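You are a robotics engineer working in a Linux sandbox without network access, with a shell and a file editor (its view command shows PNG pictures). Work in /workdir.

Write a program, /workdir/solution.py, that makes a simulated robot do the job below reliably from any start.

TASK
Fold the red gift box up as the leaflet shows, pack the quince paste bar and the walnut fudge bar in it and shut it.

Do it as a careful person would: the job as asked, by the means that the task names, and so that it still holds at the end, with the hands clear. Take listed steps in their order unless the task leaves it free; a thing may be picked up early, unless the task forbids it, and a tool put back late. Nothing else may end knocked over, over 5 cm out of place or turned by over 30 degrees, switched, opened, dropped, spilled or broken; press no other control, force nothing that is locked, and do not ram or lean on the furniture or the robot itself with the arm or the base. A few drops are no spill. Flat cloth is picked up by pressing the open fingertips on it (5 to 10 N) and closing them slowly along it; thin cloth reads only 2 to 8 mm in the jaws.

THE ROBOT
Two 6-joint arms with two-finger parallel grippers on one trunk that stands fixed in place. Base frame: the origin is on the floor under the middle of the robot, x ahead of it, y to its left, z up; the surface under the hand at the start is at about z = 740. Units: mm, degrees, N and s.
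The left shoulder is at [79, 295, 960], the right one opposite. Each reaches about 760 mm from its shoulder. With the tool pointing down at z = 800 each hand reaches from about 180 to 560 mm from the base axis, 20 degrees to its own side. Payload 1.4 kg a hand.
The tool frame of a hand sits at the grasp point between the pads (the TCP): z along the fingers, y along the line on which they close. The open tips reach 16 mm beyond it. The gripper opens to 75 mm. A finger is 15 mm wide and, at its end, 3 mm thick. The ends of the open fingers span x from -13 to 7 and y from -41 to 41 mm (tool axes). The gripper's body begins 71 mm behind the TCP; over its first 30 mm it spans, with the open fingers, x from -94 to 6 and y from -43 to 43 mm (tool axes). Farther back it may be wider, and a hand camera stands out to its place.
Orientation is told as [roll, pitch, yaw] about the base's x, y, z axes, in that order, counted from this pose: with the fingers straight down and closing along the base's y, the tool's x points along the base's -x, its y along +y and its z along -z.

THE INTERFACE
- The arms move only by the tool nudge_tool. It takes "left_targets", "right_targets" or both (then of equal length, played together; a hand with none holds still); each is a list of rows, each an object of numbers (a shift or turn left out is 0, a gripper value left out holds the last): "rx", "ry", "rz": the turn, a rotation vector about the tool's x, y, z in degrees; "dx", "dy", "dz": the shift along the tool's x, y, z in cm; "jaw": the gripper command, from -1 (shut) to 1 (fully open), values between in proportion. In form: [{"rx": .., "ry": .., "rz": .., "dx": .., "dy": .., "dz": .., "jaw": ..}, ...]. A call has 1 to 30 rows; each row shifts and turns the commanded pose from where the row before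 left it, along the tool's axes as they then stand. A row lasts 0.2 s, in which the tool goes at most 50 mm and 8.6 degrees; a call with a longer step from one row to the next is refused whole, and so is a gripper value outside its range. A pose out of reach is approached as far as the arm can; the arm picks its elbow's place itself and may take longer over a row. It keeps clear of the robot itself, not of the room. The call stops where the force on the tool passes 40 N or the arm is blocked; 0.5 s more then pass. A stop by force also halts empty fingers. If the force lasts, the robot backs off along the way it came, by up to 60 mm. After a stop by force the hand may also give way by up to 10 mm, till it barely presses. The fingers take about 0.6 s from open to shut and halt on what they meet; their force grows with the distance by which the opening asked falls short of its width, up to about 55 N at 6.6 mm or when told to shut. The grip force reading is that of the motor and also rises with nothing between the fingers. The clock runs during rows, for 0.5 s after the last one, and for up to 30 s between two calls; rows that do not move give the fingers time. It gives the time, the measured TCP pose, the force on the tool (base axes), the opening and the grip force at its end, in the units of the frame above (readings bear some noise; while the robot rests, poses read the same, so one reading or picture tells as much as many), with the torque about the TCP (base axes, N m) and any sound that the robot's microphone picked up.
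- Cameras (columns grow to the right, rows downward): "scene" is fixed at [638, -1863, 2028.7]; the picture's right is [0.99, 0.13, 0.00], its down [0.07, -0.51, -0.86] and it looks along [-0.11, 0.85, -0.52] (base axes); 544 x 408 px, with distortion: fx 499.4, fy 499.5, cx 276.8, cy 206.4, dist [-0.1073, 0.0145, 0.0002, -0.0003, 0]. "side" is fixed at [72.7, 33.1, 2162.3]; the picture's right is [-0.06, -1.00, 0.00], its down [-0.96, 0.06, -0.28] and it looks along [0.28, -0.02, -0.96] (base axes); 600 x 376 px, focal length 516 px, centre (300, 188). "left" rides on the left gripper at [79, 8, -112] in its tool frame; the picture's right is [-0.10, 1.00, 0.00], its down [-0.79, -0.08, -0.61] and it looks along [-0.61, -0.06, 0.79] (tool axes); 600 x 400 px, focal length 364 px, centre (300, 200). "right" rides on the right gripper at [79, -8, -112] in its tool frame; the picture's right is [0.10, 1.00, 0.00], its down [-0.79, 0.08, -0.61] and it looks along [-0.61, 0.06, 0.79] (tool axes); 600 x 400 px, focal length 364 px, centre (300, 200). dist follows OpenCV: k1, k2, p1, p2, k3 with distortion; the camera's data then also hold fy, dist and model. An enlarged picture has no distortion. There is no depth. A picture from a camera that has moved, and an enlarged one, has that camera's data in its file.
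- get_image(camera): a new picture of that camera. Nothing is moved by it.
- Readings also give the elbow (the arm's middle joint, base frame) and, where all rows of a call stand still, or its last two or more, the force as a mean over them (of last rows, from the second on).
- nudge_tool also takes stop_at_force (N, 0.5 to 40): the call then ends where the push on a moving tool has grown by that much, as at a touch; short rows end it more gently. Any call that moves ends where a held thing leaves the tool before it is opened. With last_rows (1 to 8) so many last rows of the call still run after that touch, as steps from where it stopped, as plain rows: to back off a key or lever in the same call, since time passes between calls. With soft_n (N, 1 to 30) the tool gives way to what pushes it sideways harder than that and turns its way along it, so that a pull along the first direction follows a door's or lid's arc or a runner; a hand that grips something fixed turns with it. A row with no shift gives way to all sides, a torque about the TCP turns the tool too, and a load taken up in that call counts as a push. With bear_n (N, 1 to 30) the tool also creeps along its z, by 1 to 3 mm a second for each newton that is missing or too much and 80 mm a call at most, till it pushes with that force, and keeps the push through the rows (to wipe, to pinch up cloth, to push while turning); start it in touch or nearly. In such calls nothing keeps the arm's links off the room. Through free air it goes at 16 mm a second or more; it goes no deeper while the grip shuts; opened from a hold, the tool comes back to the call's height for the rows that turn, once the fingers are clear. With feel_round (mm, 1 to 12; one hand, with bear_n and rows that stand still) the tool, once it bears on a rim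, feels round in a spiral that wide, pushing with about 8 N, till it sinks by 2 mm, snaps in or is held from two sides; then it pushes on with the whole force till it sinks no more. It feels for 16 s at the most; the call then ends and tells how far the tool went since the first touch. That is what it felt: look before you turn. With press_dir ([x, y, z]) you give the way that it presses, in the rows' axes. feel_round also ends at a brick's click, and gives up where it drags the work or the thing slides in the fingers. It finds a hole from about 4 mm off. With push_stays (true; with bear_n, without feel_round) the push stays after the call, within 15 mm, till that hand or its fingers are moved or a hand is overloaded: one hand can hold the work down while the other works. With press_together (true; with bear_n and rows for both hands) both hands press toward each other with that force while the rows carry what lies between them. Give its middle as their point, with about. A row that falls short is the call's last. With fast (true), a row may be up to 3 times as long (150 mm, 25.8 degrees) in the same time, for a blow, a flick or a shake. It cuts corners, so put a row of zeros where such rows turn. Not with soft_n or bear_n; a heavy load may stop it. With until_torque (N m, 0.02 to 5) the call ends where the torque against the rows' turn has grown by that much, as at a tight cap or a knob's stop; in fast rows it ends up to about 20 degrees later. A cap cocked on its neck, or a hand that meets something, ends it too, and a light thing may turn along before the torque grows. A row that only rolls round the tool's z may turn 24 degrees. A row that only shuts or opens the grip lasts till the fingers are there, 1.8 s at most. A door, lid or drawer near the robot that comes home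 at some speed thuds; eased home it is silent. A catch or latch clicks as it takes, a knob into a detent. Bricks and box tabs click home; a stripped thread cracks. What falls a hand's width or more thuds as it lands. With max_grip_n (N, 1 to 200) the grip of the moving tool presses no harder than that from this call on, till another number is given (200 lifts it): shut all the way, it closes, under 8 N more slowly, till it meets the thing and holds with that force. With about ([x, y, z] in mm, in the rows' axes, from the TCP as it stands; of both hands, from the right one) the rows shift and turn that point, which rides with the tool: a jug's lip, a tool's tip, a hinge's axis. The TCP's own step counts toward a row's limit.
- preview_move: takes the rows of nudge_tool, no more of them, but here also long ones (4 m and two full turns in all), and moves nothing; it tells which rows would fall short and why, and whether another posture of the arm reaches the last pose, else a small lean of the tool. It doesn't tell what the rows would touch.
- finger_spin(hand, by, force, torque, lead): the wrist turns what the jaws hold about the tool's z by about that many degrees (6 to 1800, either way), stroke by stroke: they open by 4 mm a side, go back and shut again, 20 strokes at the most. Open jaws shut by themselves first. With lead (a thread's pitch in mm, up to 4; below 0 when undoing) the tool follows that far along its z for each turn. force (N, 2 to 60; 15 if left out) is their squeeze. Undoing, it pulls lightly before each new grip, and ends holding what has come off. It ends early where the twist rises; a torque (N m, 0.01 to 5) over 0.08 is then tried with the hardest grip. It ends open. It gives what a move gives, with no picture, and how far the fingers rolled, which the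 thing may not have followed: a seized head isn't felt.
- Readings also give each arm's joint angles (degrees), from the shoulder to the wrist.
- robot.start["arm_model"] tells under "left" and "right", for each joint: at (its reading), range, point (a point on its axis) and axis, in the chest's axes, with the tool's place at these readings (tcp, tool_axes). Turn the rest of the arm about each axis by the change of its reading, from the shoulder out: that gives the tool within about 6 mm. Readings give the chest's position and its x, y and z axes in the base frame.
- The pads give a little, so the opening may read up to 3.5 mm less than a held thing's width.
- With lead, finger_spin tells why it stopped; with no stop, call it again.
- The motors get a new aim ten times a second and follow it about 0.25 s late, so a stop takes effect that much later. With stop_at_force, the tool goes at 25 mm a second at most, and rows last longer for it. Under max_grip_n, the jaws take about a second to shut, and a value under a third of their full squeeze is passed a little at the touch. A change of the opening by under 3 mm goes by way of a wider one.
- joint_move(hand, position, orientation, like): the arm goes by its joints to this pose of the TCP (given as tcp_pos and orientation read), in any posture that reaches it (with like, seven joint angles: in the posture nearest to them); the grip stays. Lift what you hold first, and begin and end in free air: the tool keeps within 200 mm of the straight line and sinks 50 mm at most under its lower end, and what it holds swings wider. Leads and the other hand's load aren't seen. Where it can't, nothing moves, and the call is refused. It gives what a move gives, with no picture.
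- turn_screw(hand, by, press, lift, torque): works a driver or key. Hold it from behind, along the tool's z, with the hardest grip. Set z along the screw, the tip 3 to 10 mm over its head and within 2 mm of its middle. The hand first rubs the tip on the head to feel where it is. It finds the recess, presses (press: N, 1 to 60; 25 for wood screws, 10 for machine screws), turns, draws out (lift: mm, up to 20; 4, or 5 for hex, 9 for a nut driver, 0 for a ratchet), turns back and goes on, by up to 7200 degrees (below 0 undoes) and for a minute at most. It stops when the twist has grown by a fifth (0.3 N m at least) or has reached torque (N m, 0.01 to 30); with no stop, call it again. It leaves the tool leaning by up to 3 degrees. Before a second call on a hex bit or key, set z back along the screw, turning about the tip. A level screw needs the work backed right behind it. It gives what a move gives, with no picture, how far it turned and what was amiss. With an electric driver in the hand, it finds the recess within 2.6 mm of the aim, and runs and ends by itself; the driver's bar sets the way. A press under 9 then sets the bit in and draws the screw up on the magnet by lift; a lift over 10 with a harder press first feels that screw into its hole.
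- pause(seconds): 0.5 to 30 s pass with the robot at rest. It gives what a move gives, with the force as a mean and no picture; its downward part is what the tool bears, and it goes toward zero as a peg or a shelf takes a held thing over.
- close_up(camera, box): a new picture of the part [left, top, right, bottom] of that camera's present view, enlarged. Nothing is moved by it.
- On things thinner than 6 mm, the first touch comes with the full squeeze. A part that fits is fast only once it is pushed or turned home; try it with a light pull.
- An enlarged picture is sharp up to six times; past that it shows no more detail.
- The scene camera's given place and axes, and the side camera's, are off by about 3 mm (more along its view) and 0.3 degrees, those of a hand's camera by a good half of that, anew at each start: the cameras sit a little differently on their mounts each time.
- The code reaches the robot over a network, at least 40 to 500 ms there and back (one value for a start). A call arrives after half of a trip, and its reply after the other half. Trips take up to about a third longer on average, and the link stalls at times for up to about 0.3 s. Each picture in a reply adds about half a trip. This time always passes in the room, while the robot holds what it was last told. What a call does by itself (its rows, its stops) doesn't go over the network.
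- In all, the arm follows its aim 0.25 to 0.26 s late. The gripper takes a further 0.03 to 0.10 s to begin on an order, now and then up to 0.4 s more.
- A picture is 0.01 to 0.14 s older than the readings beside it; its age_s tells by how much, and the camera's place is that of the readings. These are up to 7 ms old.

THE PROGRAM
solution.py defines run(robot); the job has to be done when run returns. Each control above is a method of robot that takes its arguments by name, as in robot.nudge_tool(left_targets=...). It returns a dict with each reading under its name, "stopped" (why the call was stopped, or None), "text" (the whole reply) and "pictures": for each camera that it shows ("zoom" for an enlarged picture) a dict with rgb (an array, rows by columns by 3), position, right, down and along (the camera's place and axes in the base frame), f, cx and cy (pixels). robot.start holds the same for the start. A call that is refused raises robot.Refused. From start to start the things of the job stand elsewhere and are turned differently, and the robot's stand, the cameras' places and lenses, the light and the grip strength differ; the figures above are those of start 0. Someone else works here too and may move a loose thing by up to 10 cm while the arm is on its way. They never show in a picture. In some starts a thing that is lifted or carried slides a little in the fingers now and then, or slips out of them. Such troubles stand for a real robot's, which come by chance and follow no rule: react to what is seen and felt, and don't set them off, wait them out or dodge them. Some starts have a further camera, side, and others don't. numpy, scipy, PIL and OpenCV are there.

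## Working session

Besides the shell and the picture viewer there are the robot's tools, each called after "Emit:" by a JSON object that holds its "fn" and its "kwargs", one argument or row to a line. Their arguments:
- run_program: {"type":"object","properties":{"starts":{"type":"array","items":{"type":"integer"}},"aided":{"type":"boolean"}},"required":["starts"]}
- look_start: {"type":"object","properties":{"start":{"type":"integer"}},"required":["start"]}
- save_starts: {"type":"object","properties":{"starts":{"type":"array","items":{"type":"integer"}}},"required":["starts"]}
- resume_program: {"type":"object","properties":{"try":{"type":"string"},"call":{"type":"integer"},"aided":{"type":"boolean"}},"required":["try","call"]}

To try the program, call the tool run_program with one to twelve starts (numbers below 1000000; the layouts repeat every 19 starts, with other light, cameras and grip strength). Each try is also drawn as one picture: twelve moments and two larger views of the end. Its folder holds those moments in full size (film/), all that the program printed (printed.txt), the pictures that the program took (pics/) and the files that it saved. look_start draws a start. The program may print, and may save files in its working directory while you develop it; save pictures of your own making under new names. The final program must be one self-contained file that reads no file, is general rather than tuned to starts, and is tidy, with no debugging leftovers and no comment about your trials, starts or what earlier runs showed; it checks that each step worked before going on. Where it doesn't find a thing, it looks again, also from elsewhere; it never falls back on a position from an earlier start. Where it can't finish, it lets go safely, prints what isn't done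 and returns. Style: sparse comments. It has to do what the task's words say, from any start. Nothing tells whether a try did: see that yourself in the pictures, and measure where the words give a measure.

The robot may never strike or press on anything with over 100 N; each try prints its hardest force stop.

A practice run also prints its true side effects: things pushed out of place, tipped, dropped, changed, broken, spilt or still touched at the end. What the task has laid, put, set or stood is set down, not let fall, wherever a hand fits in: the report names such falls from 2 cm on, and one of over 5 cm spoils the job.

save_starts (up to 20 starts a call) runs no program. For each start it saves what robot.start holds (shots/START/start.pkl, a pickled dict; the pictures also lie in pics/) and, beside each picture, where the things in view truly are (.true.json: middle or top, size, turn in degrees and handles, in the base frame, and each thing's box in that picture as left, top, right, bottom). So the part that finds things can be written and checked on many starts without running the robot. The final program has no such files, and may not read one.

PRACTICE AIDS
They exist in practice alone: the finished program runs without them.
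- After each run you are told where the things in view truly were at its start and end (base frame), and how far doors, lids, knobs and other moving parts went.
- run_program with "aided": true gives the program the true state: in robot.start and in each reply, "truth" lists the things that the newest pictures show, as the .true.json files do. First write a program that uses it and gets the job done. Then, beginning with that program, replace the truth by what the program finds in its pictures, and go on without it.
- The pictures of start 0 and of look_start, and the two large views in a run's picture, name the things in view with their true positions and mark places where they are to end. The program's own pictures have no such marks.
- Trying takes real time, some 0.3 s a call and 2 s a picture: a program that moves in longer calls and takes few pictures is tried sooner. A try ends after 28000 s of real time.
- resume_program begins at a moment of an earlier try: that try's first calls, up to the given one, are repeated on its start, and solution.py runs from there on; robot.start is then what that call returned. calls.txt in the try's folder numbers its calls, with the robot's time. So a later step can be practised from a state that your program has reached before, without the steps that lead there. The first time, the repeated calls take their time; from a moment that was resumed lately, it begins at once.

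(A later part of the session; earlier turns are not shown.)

View /tmp/sheet.png

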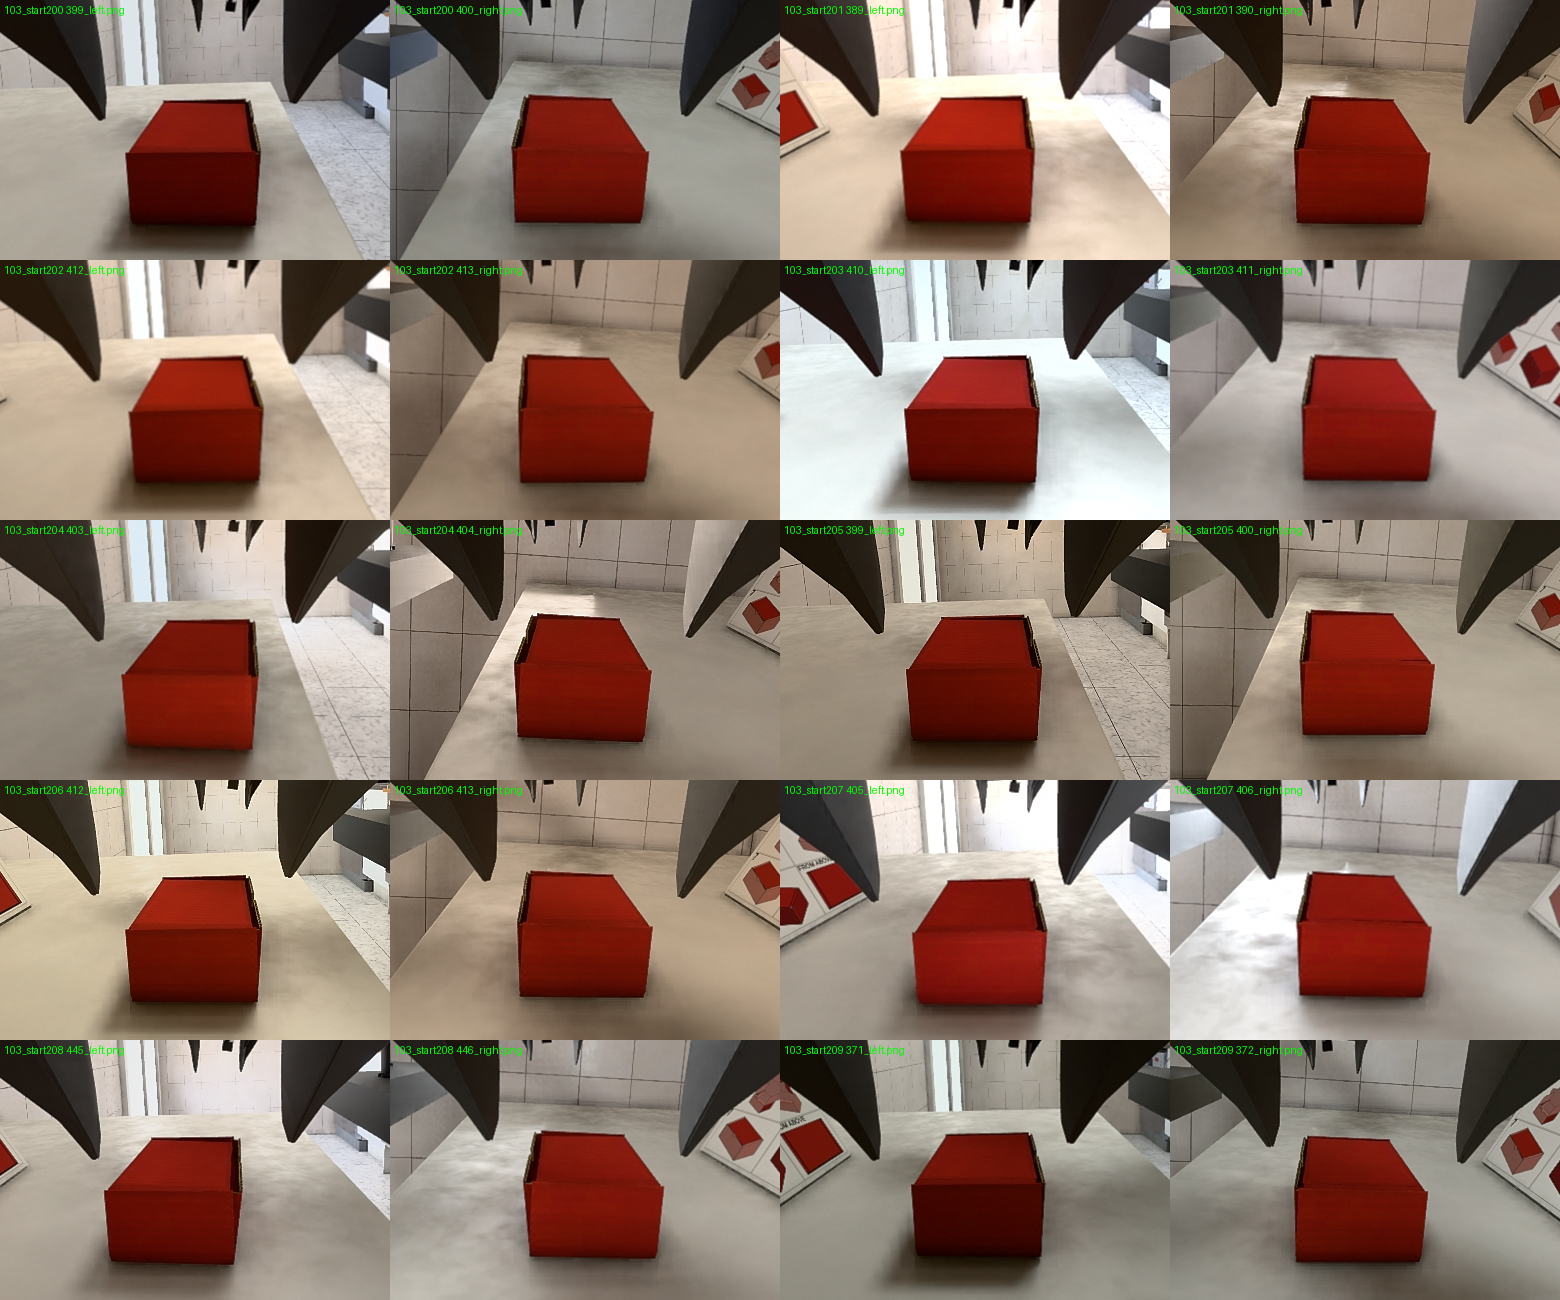

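```bash
cd /workdir && sed -n 900,1768p solution.py
```

```text
            for s in (1, 0.85, 0.7, 0.55, 0.4, 0.2, 0) for dx in (0, -30, 30) for dy in (0, -40, 40, -80, 80)]
    for end in sorted(ends, key=lambda end: remaining(end, goal)):
        way = [slid(box, end, s) for s in np.linspace(0, 1, 7)]
        if max((OUTLINE @ b.R[0]).max() + b['x'] for b in way) > far:
            continue
        options = []
        for pair in pairs:
            spots = np.array([[b.at(*nook) for nook in pair] for b in way])
            reach = max(arm.distance(p) for row in spots for arm, p in zip(arms, row))
            if spots[..., 0].min() > max(near, 265) and reach < 565 and (spots[:, 0, 1] - spots[:, 1, 1]).min() > 60:
                options.append((max(reach, 470) - 0.2 * np.linalg.norm(spots[0, 0] - spots[0, 1]), pair, spots))
        for _, pair, spots in sorted(options, key=lambda option: option[0]):
            if all(apart(*(arm.balls(arm.solve(step.p, step.R)[0]) for arm, p in zip(arms, row)
                           for step in [Step(p, arm.easy(p))])) > 20 for row in spots[::2]):
                return pair, end
    return None, None


PAD = vec(7, -37.5, 16.5)
TOE = vec(7, 3, 16.5)
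END = vec(7, 0, 16.5)
GRIP_HEIGHT = 7
BARS = 'quince paste bar', 'walnut fudge bar'
LID = ['back', 'lid', 'tuck']


def opening(width):
    return width / 37.5 - 1


def cos_sin(angle):
    return np.cos(np.radians(angle)), np.sin(np.radians(angle))


def pitch_of(step):
    return np.degrees(np.arcsin(-step.R[2, 0]))


def backed(grip):
    return grip.but(grip.R @ vec(10, 0, -80))


def letter(side):
    return 'R' if side > 0 else 'L'


class Job:
    def __init__(self, robot):
        self.rig = Rig(robot)
        self.arms = self.rig.arms
        self.box, self.bars, self.views, self.pinned = None, {}, [], 0
        self.overbend, self.remedies, self.presses = dict(back=0, front=0), 0, 0

    def stages(self):
        """What has to be done, how to tell that it is, the action, and the creases that this may change."""
        def folded(name, angle):
            return lambda: self.box[name] > angle

        def stands(name, angle):
            return lambda: self.box[name] > max(81, angle - self.overbend[name] / 2)

        def sides(stage, order):
            return [stage(side, 'right' if side > 0 else 'left', letter(side)) for side in order]

        def ears(side, word, n):
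            return ('fold the %s ears in' % word, lambda: not self.open_ears(side), partial(self.fold_ears, side),
                    ['front', 'back', 'fear' + n, 'bear' + n])

        def outer(side, word, n):
            return 'raise the %s outer wall' % word, folded('outer' + n, 25), partial(self.raise_side, side), ['front', 'back', 'outer' + n]

        def inner(side, word, n):
            return ('lock the %s inner wall' % word, lambda: self.upright(side) and (self.rig.clicks >= 2 or self.remedies == 3),
                    partial(self.lock_side, side), ['front', 'back', 'outer' + n, 'inner' + n])

        def wing(side, word, n):
            return 'bend the %s wing' % word, folded('wing' + n, 84), partial(self.fold_wing, side), LID + ['wing' + n]
        return [
            *(('clear the %s away' % name, partial(self.is_clear, name), partial(self.clear_away, name), []) for name in BARS),
            ('lay the blank ready', lambda: remaining(self.box, self.first_place) < 45 and self.box['x'] > 388, self.place_blank, []),
            ('raise the back wall', stands('back', 85), self.raise_back, ['back', 'front', 'lid', 'bearL', 'bearR']),
            ('raise the front wall', stands('front', 83), self.raise_front, ['back', 'front', 'lid', 'fearL', 'fearR']),
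            ('turn the box', lambda: remaining(self.box, self.second_place) < 35, self.turn_box, ['back', 'front', 'lid']),
            *sides(ears, (1, -1)), *sides(outer, [-1]), *sides(inner, [-1]), *sides(outer, [1]), *sides(inner, [1]),
            ('let go of the base', lambda: not self.pinned, self.unpin, LID),
            *(('pack the ' + name, partial(self.is_packed, level), partial(self.pack, name, level), LID) for level, name in enumerate(BARS)),
            *sides(wing, (-1, 1)),
            ('bend the tuck', folded('tuck', 45), self.bend_tuck, LID),
            ('shut the lid', lambda: self.slope() > max(85, 91 - 2 * self.presses), self.shut, LID)]

    def work(self):
        stages = self.stages()
        try:
            self.prepare()
            while stages:
                self.achieve(*stages[0])
                del stages[0]
            print('The box is folded, packed and shut.')
        except Failed as why:
            self.retreat()
            print('Stopped: %s. Not done: %s.' % (why, '; '.join(stage[0] for stage in stages)))

    def achieve(self, task, done, act, creases):
        """Repeats an action and looks at its result until that result is right."""
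        for _ in range(10):
            if done():
                return
            try:
                act()
            except Failed as why:
                print('Starting over:', why)
                self.retreat()
            self.see(creases)
        if not done():
            raise Failed('could not ' + task)

    def retreat(self):
        """Lets go and draws both hands back and up."""
        self.pinned = 0
        for arm in self.arms:
            here = arm.step().but(push=(0, 0, 0), jaw=min(1, opening(arm.width + 16)) if arm.width > 1.5 else -1)
            out = here.but(-70 * here.R[:, 2] * (here.at[2] < TABLE + 240))
            for step in here, out, out.but(max(0, TABLE + 240 - out.at[2]) * UP):
                with suppress(Failed):
                    self.rig.move({arm: [step]}, 100, max_grip_n=200)

    # Looking

    def prepare(self):
        self.rig.swing({arm: Step(vec(330, 300 * arm.sign, 914), DOWN) for arm in self.arms})
        self.find_blank([View(picture) for picture in self.rig.robot.start['pictures'].values()])
        self.survey()
        self.find_bars()
        self.set_places()

    def sweep(self):
        """Yields the hands' pictures from one place after another along the table."""
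        for y, x in product((330, 170), (410, 330, 480, 295, 370)):
            with suppress(Failed):
                self.rig.swing({arm: Step(vec(x, y * arm.sign, 1005), hand(180, (x - 330) / 9), jaw=1) for arm in self.arms}, rest=2)
                yield [self.rig.look(arm) for arm in self.arms]

    def find_blank(self, views):
        for views in chain([views], (views + [self.rig.overview()] for views in self.sweep())):
            self.box, score = search_blank(views)
            if score > 0.38:
                return
        raise Failed('the blank is not to be seen')

    def survey(self):
        """Calibrates both arms on pictures of the flat blank, which also gives its place."""
        for _ in range(3):
            sights = []
            for arm in self.arms:
                for *wrist, distance in SURVEY:
                    with suppress(Failed):
                        self.rig.swing({arm: survey_step(arm, self.box.at(0, 20), wrist, distance)}, rest=3)
                        view = self.rig.look(arm)
                        if pose := sight(view, self.box):
                            sights.append((view, pose))
                self.rig.swing({arm: arm.parked()})
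            if all(sum(view.arm is arm for view, _ in sights) >= 4 for arm in self.arms):
                self.box, misses = calibrate(sights, self.box)
                if misses.max() < 5:
                    return
            self.find_blank(next(self.sweep(), []) + [self.rig.overview()])
        raise Failed('the blank cannot be measured')

    def find_bars(self):
        found = []
        for views in self.sweep():
            for bar in (bar for view in views for bar in search_bars(view, view.p, 400)):
                if all(np.linalg.norm(bar.t - other.t) > 110 for other in found):
                    found.append(bar)
            if len(found) >= 2:
                self.bars = dict(zip(BARS, sorted(found[:2], key=lambda bar: -bar['shade'])))
                return
        raise Failed('the bars are not to be seen')

    def see_bar(self, arm, name):
        """Looks for a bar where it was; if it is gone, searches the table. Returns how far it has moved."""
        before, others = self.bars[name], [bar for other, bar in self.bars.items() if other != name]
        for views, span in chain([([self.rig.look(arm)], 110)], ((views, 600) for views in self.search_views(arm, before))):
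            for bar in (bar for view in views for bar in search_bars(view, before.t, span)):
                boxed = self.box['front'] > 60 and (np.abs(self.box.local(bar.t)[:2]) < (100, 65)).all()
                if not boxed and all(np.linalg.norm(bar.t - other.t) > 45 for other in others):
                    self.bars[name] = bar.but(yaw=before['yaw'] + wrapped(2 * (bar['yaw'] - before['yaw'])) / 2)
                    return remaining(self.bars[name], before) + 100 * (span > 110)
        raise Failed('the %s is not to be seen' % name)

    def search_views(self, arm, bar):
        with suppress(Failed):
            self.rig.move({arm: [arm.step().but(60 * UP)]})
            self.rig.swing({arm: arm.eye_on(bar.t, 360)}, rest=2)
            yield [self.rig.look(arm)]
        yield from self.sweep()

    def eyes(self, azimuth):
        """Takes the free hands to where they see the box, and takes their pictures."""
        if self.pinned:
            arm = self.side_frame(self.pinned)[1]
            goals = {arm: arm.peer(self.box.at(self.pinned * 50, 0, 45), 350, 112 * arm.sign, 15)}
        elif self.slope() > 70:
            # Only a low view shows a lid that is nearly shut.
            goals = {arm: arm.peer(self.box.at(0, 0, 70), 400, (azimuth - 20) * arm.sign, 44) for arm in self.arms}
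        else:
            at = self.box.at(0, 20, 70) if self.box['back'] > 60 else self.box.at(0, 50)
            goals = {arm: arm.peer(np.clip(at, (400, -90, 0), (500, 90, 900)), 450, azimuth * arm.sign, 20) for arm in self.arms}
        self.rig.swing(goals, rest=2)
        return [self.rig.look(arm) for arm in goals]

    def see(self, creases):
        """Finds the box's place and folds anew; the named creases may have any angle."""
        for azimuth in 120, 120, 132, 110, 120:
            try:
                self.views = self.eyes(azimuth)
            except Failed:
                self.retreat()
                continue
            fit = follow_box(self.views, self.box, creases)
            if fit.share < 0.55 and not self.pinned:
                fit = follow_box(self.views, hunt_box(self.views, self.box), list(dict.fromkeys(creases + ['front'] + LID)))
            if fit.share >= 0.55 and remaining(fit.box, self.box) < (14 if self.pinned else 60):
                # One picture alone gives the place less well than it was known.
                self.box = slid(fit.box, self.box, 0.5 if self.pinned else 0)
                return
            if fit.share > 0.4 and not self.pinned:
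                self.box = fit.box
            self.unpin()
        raise Failed('the box cannot be made out')

    def glance(self, *arms):
        """Makes sure, just before a touch, that the box still lies where it was seen."""
        fit = Fit([self.rig.look(arm) for arm in arms], self.box)
        box, score = climb(lambda box: fit.score(box, False), self.box, 24, 2, 0.5)
        if remaining(box, self.box) > 22 and score - fit.score(self.box, False) > 8000:
            raise Failed('the box has moved')

    def expect(self, **folds):
        self.box = self.box.but(**folds)

    # Holding the card down

    def hold(self, arm, step, force, glance=True):
        """Presses the closed fingers on the card."""
        self.rig.move({arm: [step.but(12 * UP, jaw=-1)]}, 100)
        if glance:
            self.glance(arm)
        self.rig.move({arm: [step.but(speed=35), step.but(-3 * UP, push=-force * UP)]}, 100)
        if arm.point()[2] > step.at[2] + 5:
            raise Failed('the fingers do not come down on the card')

    def unhold(self, arm, height):
        step = arm.step().but(push=(0, 0, 0))
        self.rig.move({arm: [step.but(4 * UP), step.but(-step.R[:, 2] * height, speed=160)]})

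    # Making room

    def set_places(self):
        """The table is known only where the blank lay; the two working places keep within that."""
        reach = OUTLINE @ self.box.R[0] + self.box['x']
        self.near, self.far = reach.min() + 35, max(reach.max() + 15, 642)
        self.side = 1 if self.box.R[1, 1] > 0 else -1
        self.first_place = Box(np.clip(425, self.near + 60, self.far - 235), -30 * self.side, -90 + 80 * self.side)
        self.second_place = Box(max(430, self.near + 50), 0, -90)
        self.swept = self.sweep_area()

    def sweep_area(self):
        """Points of the table that the blank and the fingers will pass over."""
        places = [self.box]
        while len(places) < 4 and remaining(places[-1], self.first_place) > 45:
            places.append(plan_slide(self.arms, places[-1], self.first_place, self.near, self.far)[1] or self.first_place)
        places.append(self.first_place)
        rim = [OUTLINE @ b.R.T + b.t for a, z in zip(places, places[1:]) for s in np.linspace(0, 1, 9) for b in [slid(a, z, s)]]
        turning = [b.at(u, v) for s in np.linspace(0, 1, 9) for b in [slid(self.first_place, self.second_place, s)]
                   for u in range(-225, 226, 25) for v in (-55, 55)]
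        hands = [self.first_place.at(u, v) for u in (-40, 0, 40) for v in range(-240, 341, 20)]
        hands += [self.second_place.at(u, v) for u in range(-320, 321, 20) for v in (-30, 0, 30)]
        return np.vstack(rim + [turning, hands])[:, :2]

    def room(self, bar):
        local = (self.swept - bar.t[:2]) @ bar.R[:2, :2]
        return np.linalg.norm(np.maximum(np.abs(local) - (45, 26), 0), axis=1).min()

    def is_clear(self, name):
        return self.room(self.bars[name]) > 22

    def clear_away(self, name):
        """Sets a bar down farther out on its own side."""
        arm, grip = self.pick(name)
        spots = [Box(x, arm.sign * y, arm.sign * np.degrees(np.arctan2(y - 300, x - 60)))
                 for x in range(int(max(self.near + 50, 330)), 520, 30) for y in range(380, 481, 20)]
        spots = [spot for spot in spots if all(np.linalg.norm(spot.t - self.bars[n].t) > 130 for n in BARS if n != name)]
        spots.sort(key=lambda spot: 0.05 * np.linalg.norm(spot.t - self.bars[name].t) - min(self.room(spot), 50))
        with self.carrying(arm, name, grip):
            for spot in spots:
                put = grip.but(at=spot.at(0, 0, GRIP_HEIGHT), R=hand(spot['yaw'] + 180, pitch_of(grip)))
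                if arm.comfort([put, put.but(60 * UP)]) > 4:
                    break
            self.carry(arm, name, [grip.but(32 * UP, speed=80)])
            self.carry(arm, name, arm.level_way(put.but(32 * UP)))
            self.set_down(arm, put)
        self.bars[name] = spot
< truncated lines 304-595 >
...   over(115, 0, 75, 4.5)]}, 45)
            self.rig.move({arm: [over(125, 0, 64, 4.5)]}, 25)
        self.rig.move({arm: [over(140, 0, 50, 4.5), over(160, 0, 28, 4)], other: [held, held.but(push=-6 * UP)]}, 25)
        self.press_side(side, held)

    def press_side(self, side, held):
        """Pinches the wall shut and presses its tabs into the base."""
        _, arm, other = self.side_frame(side)
        n, pinch = letter(side), partial(self.on_wall, side)
        self.rig.move({arm: [pinch(28), pinch(0)]}, 40, rest=4)
        # If the tabs stub on the base, closing on the way up lifts them over it.
        for _ in range(3):
            if arm.width > 12:
                self.rig.move({arm: [pinch(28), pinch(28, 20), pinch(0, 34)]}, 40, rest=4)
        # In a light pinch the outer finger slips and the inner one drags the tabs down.
        for force in (17, 21, 24):
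            if self.rig.clicks < 2:
                self.rig.move({arm: [pinch(14), pinch(14, 30)]}, 40)
                self.rig.move({arm: [pinch(0, 30)]}, rest=5, max_grip_n=5)
                self.rig.move({arm: [pinch(0, 28, 8), pinch(0, 26, force)]}, 10, rest=2)
                self.rig.move({arm: [pinch(0)]})
        self.rig.move({arm: [pinch(40), pinch(40, 110, v=-30)], other: [held, held]}, max_grip_n=200)
        folds = (90, 79, 100) if self.rig.clicks else (51, 54, 59)
        self.expect(**dict(zip(('outer' + n, 'top' + n, 'inner' + n), folds)))

    def seat_side(self, side):
        """Presses on the wall's top with the side of a finger till the tabs click."""
        W, arm, _ = self.side_frame(side)
        top = W((-22, 5, 68), hand(180, 30, -62), jaw=-1, tip=(5, -7, 4))
        self.rig.move({arm: [top.but(35 * UP, speed=200), top.but(8 * UP), top.but(-2 * UP, speed=35), top.but(-4 * UP, push=-17 * UP)]}, rest=3)
        self.rig.move({arm: [top.but(5 * UP), top.but(W.R @ vec(0, -30, 50))]})

    def press_again(self, side):
        _, arm, other = self.side_frame(side)
        held, pinch = other.step(), partial(self.on_wall, side)
        self.rig.move({arm: [pinch(40, 110, v=-30), pinch(40)], other: [held, held.but(push=-6 * UP)]}, 80)
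        self.press_side(side, held)

    def tug_side(self, side):
        W, arm, _ = self.side_frame(side)
        astride, out = self.on_wall(side, 40, 50), W.R @ vec(0, -34, 0)
        self.rig.move({arm: [self.on_wall(side, 40, 110, v=-30), astride, astride.but(out, push=out / 12, speed=25)]}, 80, rest=3)
        self.rig.move({arm: [astride.but(out / 3, speed=25), self.on_wall(side, 40, 120, v=-30).but(out / 3)]}, 80)

    # The bars

    def grip_for(self, arm, bar):
        """A grip across the bar's width that the arm can take, or None."""
        for off, pitch, flip in product((0, 15, -15), (15, 25, 6, 35, 0, -7, -14), (0, 180)):
            step = Step(bar.at(0, 0, GRIP_HEIGHT), hand(bar['yaw'] + flip + off, pitch), jaw=1, tip=(0, 0, 16.5))
            if arm.comfort([step, step.but(60 * UP), backed(step)]) > 4:
                return step

    def coax(self, arm, name):
        """Turns a bar that lies badly for the fingers by pushing on one of its corners."""
        bar, ways = self.bars[name], []
        for u, v in product((-1, 1), (-1, 1)):
            way = [Step(p, hand(np.degrees(np.arctan2(*(arm.chain.points[0] - p)[1::-1])), np.clip((arm.distance(p) - 430) / 4.5, 0, 50)), jaw=-1)
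                   for across, w in ((58, 60), (58, 7), (-10, 7), (10, 70)) for p in [bar.at(32 * u, across * v, w)]]
            after = Box(*bar.at(0, -20 * v)[:2], bar['yaw'] - 50 * u * v)
            if arm.comfort(way) > 3:
                ways.append((self.grip_for(arm, after) is None, abs(arm.distance(after.t) - 400), way, after))
        if not ways:
            raise Failed('the %s is out of reach' % name)
        *_, way, self.bars[name] = min(ways, key=lambda option: option[:2])
        self.rig.swing({arm: way[0]})
        self.rig.move({arm: way[1:]}, 50)

    def pick(self, name):
        """Takes a bar across its width, once it has kept its place under the hand. Returns the arm and its grip."""
        for close in 5 * [True] + 3 * [False]:
            bar = self.bars[name]
            arm, other = self.arms[::1 if bar['y'] > 0 else -1]
            if abs(bar['y']) < 150:
                self.rig.swing({other: other.parked()})
            grip = self.grip_for(arm, bar)
            self.rig.swing({arm: backed(grip) if grip and close else arm.eye_on(bar.t, 300)}, rest=2)
            if self.see_bar(arm, name) > 70:
                continue
            bar, grip = self.bars[name], self.grip_for(arm, self.bars[name])
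            if not grip:
                self.coax(arm, name)
                continue
            if np.linalg.norm(logm(arm.step().R.T @ grip.R)) > 0.5:
                self.rig.swing({arm: backed(grip)})
            self.rig.move({arm: [grip.but(43 * UP), grip.but(25 * UP)]})
            self.rig.settle(arm)
            if not close or self.see_bar(arm, name) < 20:
                grip = grip.but(self.bars[name].t - bar.t)
                self.rig.move({arm: [grip.but(20 * UP), grip.but(5 * UP), grip.but(speed=25)]}, 50, trimmed=True)
                self.rig.move({arm: [grip.but(jaw=-1)]}, rest=8, trimmed=True, max_grip_n=25)
                if not self.holds(arm):
                    raise Failed('the %s is not in the fingers' % name)
                return arm, grip.but(jaw=-1)
            self.rig.move({arm: [arm.step().but(50 * UP)]})
        raise Failed('the %s cannot be taken' % name)

    @staticmethod
    def holds(arm):
        return 45 < arm.width < 58

    def carry(self, arm, name, steps, speed=120, **options):
        self.rig.move({arm: steps}, speed, **options)
        if not self.holds(arm):
            raise Failed('the %s has slipped from the fingers' % name)

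    @contextmanager
    def carrying(self, arm, name, grip):
        """If something goes wrong on the way, the bar is put back where it came from."""
        try:
            yield
        except Failed:
            if self.holds(arm):
                here = arm.step()
                self.carry(arm, name, [here.but((TABLE + 115 - here.at[2]) * UP)])
                self.carry(arm, name, arm.level_way(grip.but(108 * UP)))
                self.set_down(arm, grip)
            raise

    def set_down(self, arm, put):
        self.rig.move({arm: [put.but(12 * UP), put.but(speed=30)]}, rest=2)
        free = put.but(jaw=1)
        self.rig.move({arm: [free, free, free.but(15 * UP, speed=40), backed(free)]}, rest=2, max_grip_n=200)

    def is_packed(self, level):
        return count_bars(self.views, self.box) > level

    def pack(self, name, level):
        """The hand leans to the front, so that its wrist passes the open lid."""
        self.bring_back()
        arm, grip = self.pick(name)
        with self.carrying(arm, name, grip):
            W, _, other = self.side_frame(-arm.sign)
            lean, depth = np.clip(13 + 0.6 * self.slope(), 8, 16), CARD + GRIP_HEIGHT + 6 + 19 * level

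            def over(height, out=0):
                v = (65 - min(height, 65)) * np.tan(np.radians(lean)) + 1 - out / 10
                return W((v, 88.3 - out, height), hand(270, pitch_of(grip), lean), tip=grip.tip)
            low = 48 if -W.local(grip.at)[1] > 130 else 115
            self.carry(arm, name, [grip.but(30 * UP, speed=80), grip.but((low - GRIP_HEIGHT) * UP)])
            self.carry(arm, name, arm.level_way(over(65, 240).but((low - 65) * UP)), 150)
            self.carry(arm, name, [over(112, 190), over(112), over(90)])
            self.rig.settle(arm)
            if abs(grip.at[1]) >= 150:
                self.glance(other)
            self.carry(arm, name, [over(65), over(depth + 12), over(depth).but(speed=30)], 70, rest=2, trimmed=True)
            if np.linalg.norm(arm.point() - over(depth).at) > 16:
                raise Failed('the %s does not go in' % name)
        self.rig.move({arm: [over(depth).but(jaw=opening(58))]}, rest=2, trimmed=True, max_grip_n=200)
        self.bars[name] = self.box
        self.rig.move({arm: [over(depth + 15).but(speed=40), over(65), over(112), over(150, 150).but(W.R @ vec(-25, 0, 0))]}, trimmed=True)

    # The lid

    def on_tuck(self, side, slope, lean, width=0, push=(0, 0, 0), back=0):
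        """The pinch on the tuck, whose crease lies `slope` degrees ahead of upright; the hand leans to the front."""
        W = self.side_frame(side)[0]
        a, b = np.radians([slope, lean])
        step = W((57 - 105 * np.sin(a) - 17 * np.sin(b), 63, 66 + 105 * np.cos(a) + 17 * np.cos(b)), hand(270, 40, lean),
                 push, opening(width), END)
        return step.but(-back * step.R[:, 2])

    def slope(self):
        return self.box['back'] + self.box['lid'] - 90

    def hold_lid(self, side):
        self.bring_back()
        arm, slope = self.side_frame(side)[1], self.slope()
        lean = max(8, slope + self.box['tuck'])
        self.rig.swing({arm: self.on_tuck(side, slope, lean + 6, 70, back=75)})
        self.rig.move({arm: [self.on_tuck(side, slope, lean, 70), self.on_tuck(side, slope, lean)]}, rest=3)
        if not 1 < arm.width < 6:
            raise Failed('the tuck is not in the fingers')
        self.rig.move({arm: [self.on_tuck(side, -7, 6, 0, (0, 0, -9))]}, 40)
        self.expect(back=87, lid=-4)

    def release_lid(self, side, slope, lean):
        arm = self.side_frame(side)[1]
        self.rig.move({arm: [self.on_tuck(side, slope, lean)]}, 60)
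        self.rig.move({arm: [self.on_tuck(side, slope, lean, 25)]}, rest=2)
        self.rig.move({arm: [self.on_tuck(side, slope, lean, 25, back=75)]})

    def fold_wing(self, side):
        """One hand holds the lid by its tuck while the other gathers the wing against the lid."""
        self.hold_lid(-side)
        W, arm, other = self.side_frame(side)
        name, held = 'wing' + letter(side), other.step()
        E, t = self.box.panels['lid']
        F = W.moved(W.local(E @ vec(side * 76.6, 184, CARD / 2) + t))

        def around(angle, width, force=0.0, radius=45, speed=None):
            c, s = cos_sin(angle)
            R = hand(102 - angle / 26, -45, min(0, (angle - 120) / 8))
            return F(vec(1.3 * c - radius * s, -1.3 * s - radius * c, 0), R, force * vec(-c, s, 0), opening(width),
                     (7, -width / 2 - (3 if angle < 90 else 0), 16.5), speed)
        self.rig.swing({arm: around(0, 0, radius=100).but(F.R @ vec(-40, 0, 40))})
        self.rig.move({arm: [around(-12, 0, radius=90), around(-22, 0, radius=50)]}, 120)
        for part in (((-8, 40, 1), (8, 75, 2.5), (30, 75, 3.5), (55, 75, 3.5), (80, 75, 3.5), (100, 75, 3.5)), ((120, 66, 3.5), (140, 44, 2), (155, 22, 0))):
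            steps = [around(*step) for step in part]
            self.rig.move({arm: steps, other: [held.but(push=held.push - 0.7 * step.push) for step in steps]}, 40)
        self.rig.pause(5)
        self.rig.move({arm: [around(150, 50), around(125, 72), around(95, 75), around(60, 75, radius=70, speed=80),
                             around(60, 0, radius=130, speed=120)]}, 40)
        self.release_lid(-side, -7, 8)
        self.expect(**{name: 91})

    def bend_tuck(self, side=-1):
        self.hold_lid(side)
        arm = self.side_frame(side)[1]
        self.rig.move({arm: [self.on_tuck(side, slope, lean, 0, (1.5, 0, -6)) for slope, lean in ((-12, 25), (-16, 50), (-19, 70), (-20, 88))]}, 100)
        self.rig.pause(4)
        self.release_lid(side, -2, 58)
        self.expect(tuck=58)

    def shut(self, side=-1):
        """Sets the fingers astride the lid and the tuck, carries the tuck in behind the front wall and presses the lid home."""
        if self.slope() < 62:
            if self.box['tuck'] < 40:
                return self.bend_tuck()
            self.bring_back()
        W, arm, other = self.side_frame(side)
        first, bent = self.slope(), self.box['tuck']

        def section(slope):
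            """The tuck's crease, the way from there down the lid, and the lid's outward normal."""
            c, s = cos_sin(slope)
            return vec(np.interp(slope, (0, 25), (61, 54)) - 105.1 * s, 80, 66 + 105.1 * c), vec(s, 0, -c), vec(c, 0, s)

        def rear(at, lean, width, push):
            return W(at, hand(270, 40, lean), push, opening(width), (7, -width / 2, 16.5))

        def astride(slope, tuck, radius, down=0.0, force=0.0):
            lean = np.interp(slope, (-6, 4, 14, 28, 45, 58, 67), (8, 1, 2, 14, 28, 39, 44))
            crease, _, normal = section(slope)
            _, along, out = section(slope + tuck)
            across = section(lean)[2]
            front = crease - radius * along + CARD / 2 * out
            width = ((crease - front) @ normal + CARD / 2) / (normal @ across) + np.clip((130 - slope - tuck) * 0.7, 0, 24)
            return rear(front + width * across, lean, width, -down * UP - force * normal)

        def on_lid(slope, lean, force, width=75):
            crease, along, normal = section(slope)
            return rear(crease + 30 * along + CARD / 2 * normal, lean, width, -force * normal)

        def check_tuck(slope, least):
            view = self.rig.look(other)
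            fit = follow_box([view], self.box.but(back=88, lid=slope + 2, tuck=least + 15), ['lid', 'tuck'])
            if fit.share > 0.5 and fit.box['tuck'] < least:
                raise Failed('the tuck has slipped')
        if first < 62:
            start = astride(first, bent - 3, 46)
            gather = [astride(min(first + ahead, max(first, 45)), max(bent, tuck), radius, down) for ahead, tuck, radius, down in (
                (0, 0, 46, 0), (3, 70, 45, 0.5), (8, 82, 44, 1), (11, 98, 42, 2), (16, 114, 39, 4), (21, 122, 38, 4))]
            self.rig.swing({arm: start.but(W.R @ vec(-20, -40, 50))})
            self.rig.move({arm: [start.but(25 * UP, speed=120)] + gather[:4]}, 60)
            self.rig.move({arm: gather[4:]}, 60)
            check_tuck(min(first + 21, max(first, 45)), 100)
            self.rig.move({arm: [astride(slope, 122, 38, down, force) for slope, down, force in (
                (28, 2, 1.5), (45, 1.5, 2.5), (58, 1.5, 3), (67, 1.5, 3)) if slope > min(first + 21, max(first, 45))]}, 80)
            self.rig.move({arm: [on_lid(68, 24, 3, 44), on_lid(70, 10, 3, 58), on_lid(78, 8, 4)]}, 80)
            check_tuck(78, 88)
        else:
            # The stroke runs to the front, which keeps the back wall upright.
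            self.rig.swing({arm: on_lid(first, 8, 0).but(W.R @ vec(30, 0, 60))})
            self.rig.move({arm: [on_lid(first, 8, 2).but(W.R @ vec(6, 0, 0))]}, 50)
        home = on_lid(90, 8, 10)
        self.rig.move({arm: [home.but(push=home.push + W.R @ vec(-6, 0, 0))]}, 14)
        self.rig.pause(12)
        self.rig.move({arm: [home.but(push=-3 * UP), home.but(15 * UP, push=(0, 0, 0), speed=12), home.but(70 * UP, push=(0, 0, 0))]})
        self.expect(back=90, lid=91, tuck=88)
        self.presses += 1


def run(robot):
    Job(robot).work()
```

```bash
cd /workdir && ls runs/101_start81; grep -n "front" runs/101_start81/dev.txt | cut -c1-260 | tail -24
```

```text
calls.txt
dev.txt
film
film.png
log.pkl
mark_bend_left_wing.pkl
mark_bend_right_wing.pkl
mark_bend_tuck.pkl
mark_clear_quince_paste_bar_away.pkl
mark_clear_walnut_fudge_bar_away.pkl
mark_fold_left_ears_in.pkl
mark_fold_right_ears_in.pkl
mark_lay_blank_ready.pkl
mark_let_go_of_base.pkl
mark_lock_left_inner_wall.pkl
mark_lock_right_inner_wall.pkl
mark_pack_quince_paste_bar.pkl
mark_pack_walnut_fudge_bar.pkl
mark_raise_back_wall.pkl
mark_raise_front_wall.pkl
mark_raise_left_outer_wall.pkl
mark_raise_right_outer_wall.pkl
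mark_shut_lid.pkl
mark_turn_box.pkl
pics
printed.txt
seen.pkl
solution.py
144:gripped r 279 tip (422 21 9) err (0 1 -2) F (-1 -2 4) w51.7 | front=86 fearL=90 outerR=90 outerL=90 bearR=89 topL=81 innerL=98 bearL=90 tuck=-0.9 box 414,-10,741 -90 0
145:over box r 283 tip (3 7 87) err (0 0 3) F (-1 2 -1) w51.7 | front=86 fearR=89 fearL=90 innerR=98 topR=82 outerR=90 outerL=90 bearR=89 topL=81 back=86 innerL=98 box 414,-10,741 -90 0
147:down r 285 tip (1 11 36) err (2 1 -1) F (-1 -1 4) w51.7 | front=86 fearR=89 innerR=98 topR=82 outerR=90 outerL=90 bearR=89 topL=81 back=86 innerL=98 bearL=90 box 414,-10,741 -90 0
148:packed r 287 tip (153 -35 154) err (0 1 -4) F (-1 3 0) w58.1 | front=86 fearR=89 innerR=98 topR=82 outerR=90 bearR=89 topL=81 back=86 tuck=-0.9 box 414,-10,741 -90 0
154:wing 100 l 296 tip (-63 17 127) err (-5 4 3) F (-2 -2 0) w74.6 | front=86 fearL=90 topR=82 outerL=90 topL=81 back=86 innerL=98 bearL=89 wingL=104 lid=-1.0 tuck=11 box 420,-10,742 -90 0
155:wing 155 l 297 tip (-36 49 130) err (2 -2 0) F (-1 5 0) w22.2 | front=86 fearL=90 topR=82 outerL=90 topL=81 back=86 innerL=98 bearL=89 wingL=153 lid=-0.7 tuck=10 box 419,-10,742 -90 0
156:held l 298 tip (-36 48 130) err (2 -2 1) F (-1 5 0) w22.2 | front=86 fearL=90 topR=82 outerL=90 topL=81 back=86 innerL=98 bearL=89 wingL=153 lid=-0.7 tuck=10 box 420,-10,742 -90 0
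157:held r 298 tip (27 71 185) err (1 -3 3) F (1 -3 8) w2.2 | front=86 fearL=90 topR=82 outerL=90 topL=81 back=86 innerL=98 bearL=89 wingL=153 lid=-0.7 tuck=10 box 420,-10,742 -90 0
158:lid free r 302 tip (78 58 240) err (-2 1 4) F (-1 -1 -2) w25.0 | front=86 fearL=90 topR=82 outerL=90 topL=81 back=86 innerL=98 bearL=89 wingL=90 lid=1.5 tuck=1.0 box 420,-10,741 -90 0
161:tuck gripped l 307 tip (-23 63 189) err (-1 0 -1) F (-3 -3 0) w1.9 | front=86 fearL=90 topR=82 outerL=90 topL=81 back=86 innerL=98 bearL=89 wingL=90 lid=3 tuck=9 box 421,-10,741 -90 0
164:wing 100 r 311 tip (68 23 125) err (4 1 6) F (2 3 -1) w75.0 | front=86 fearR=89 innerR=98 topR=82 outerR=90 bearR=89 topL=81 back=86 wingR=107 wingL=90 lid=-1.8 tuck=12 box 422,-10,742 -90 1
165:wing 155 r 312 tip (41 50 127) err (-3 -2 4) F (3 6 0) w20.1 | front=86 fearR=89 innerR=98 topR=82 outerR=90 bearR=89 topL=81 back=86 wingR=158 wingL=90 lid=-1.2 tuck=12 box 422,-10,742 -90 1
166:held r 313 tip (40 50 126) err (-2 -2 5) F (1 2 0) w21.8 | front=86 fearR=89 innerR=98 topR=82 outerR=90 bearR=89 topL=81 back=86 wingR=155 wingL=90 lid=-1.1 tuck=12 box 422,-10,742 -90 1
167:held l 313 tip (-23 74 187) err (-1 -3 0) F (1 -1 9) w1.9 | front=86 fearR=89 innerR=98 topR=82 outerR=90 bearR=89 topL=81 back=86 wingR=155 wingL=90 lid=-1.1 tuck=12 box 422,-10,742 -90 1
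168:lid free l 317 tip (-76 62 240) err (4 0 4) F (0 0 -3) w25.2 | front=86 fearR=89 innerR=98 topR=82 outerR=90 bearR=89 topL=81 back=86 wingR=91 wingL=90 lid=1.5 tuck=0.8 box 422,-10,741 -90 0
173:tuck l 324 tip (-24 72 166) err (1 4 -1) F (-1 -3 6) w2.3 | front=86 fearL=90 topR=82 outerL=90 topL=81 back=86 innerL=98 bearL=89 wingR=91 wingL=90 lid=0.6 tuck=99 box 426,-10,747 -90 6
174:lid free l 328 tip (-69 2 212) err (0 1 -1) F (2 2 0) w25.3 | front=86 fearL=90 topR=82 outerL=90 topL=81 back=86 innerL=98 bearL=89 wingR=91 wingL=90 lid=1.4 tuck=56 box 422,-8,741 -89 0
177:astride l 333 tip (-6 73 161) err (1 -4 0) F (0 5 4) w59.9 | front=86 fearL=90 topR=82 outerL=90 topL=81 back=86 innerL=98 bearL=89 wingR=91 wingL=90 lid=14 tuck=99 box 422,-8,741 -89 0
178:gathered l 334 tip (-6 49 143) err (0 -11 -2) F (1 6 5) w35.3 | front=86 fearL=90 topR=82 outerL=90 topL=81 back=86 innerL=98 bearL=90 wingR=91 wingL=90 lid=14 tuck=127 box 422,-8,741 -89 0
180:in l 336 tip (-4 -12 86) err (-1 8 9) F (1 0 2) w38.0 | front=86 fearR=90 fearL=90 topR=82 outerL=90 topL=81 back=91 innerL=98 wingR=91 wingL=90 lid=72 tuck=114 box 421,-7,741 -89 0
181:open l 337 tip (-4 -10 78) err (0 -2 5) F (-1 3 3) w75.1 | front=85 fearR=90 fearL=90 topR=82 outerL=90 topL=81 back=91 innerL=98 wingR=91 wingL=90 lid=78 tuck=98 box 421,-6,741 -89 0
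183:close l 339 tip (-6 -16 60) err (2 8 7) F (-9 -1 19) w75.1 | front=85 fearR=90 fearL=90 innerR=97 topR=82 outerL=90 topL=81 innerL=98 wingR=91 wingL=90 lid=91 tuck=88 box 415,-6,741 -90 0
184:held l 340 tip (-5 -16 61) err (2 8 7) F (-7 -1 16) w75.1 | front=85 fearR=90 fearL=90 innerR=97 topR=82 outerL=90 topL=81 innerL=98 wingR=90 wingL=90 lid=91 tuck=88 box 415,-6,741 -89 0
185:off l 341 tip (-3 -12 138) err (-1 4 -1) F (0 -1 -2) w75.1 | front=85 fearR=90 fearL=90 innerR=97 topR=82 outerL=90 topL=81 innerL=98 wingR=90 wingL=90 lid=91 tuck=88 box 415,-6,741 -90 0
```

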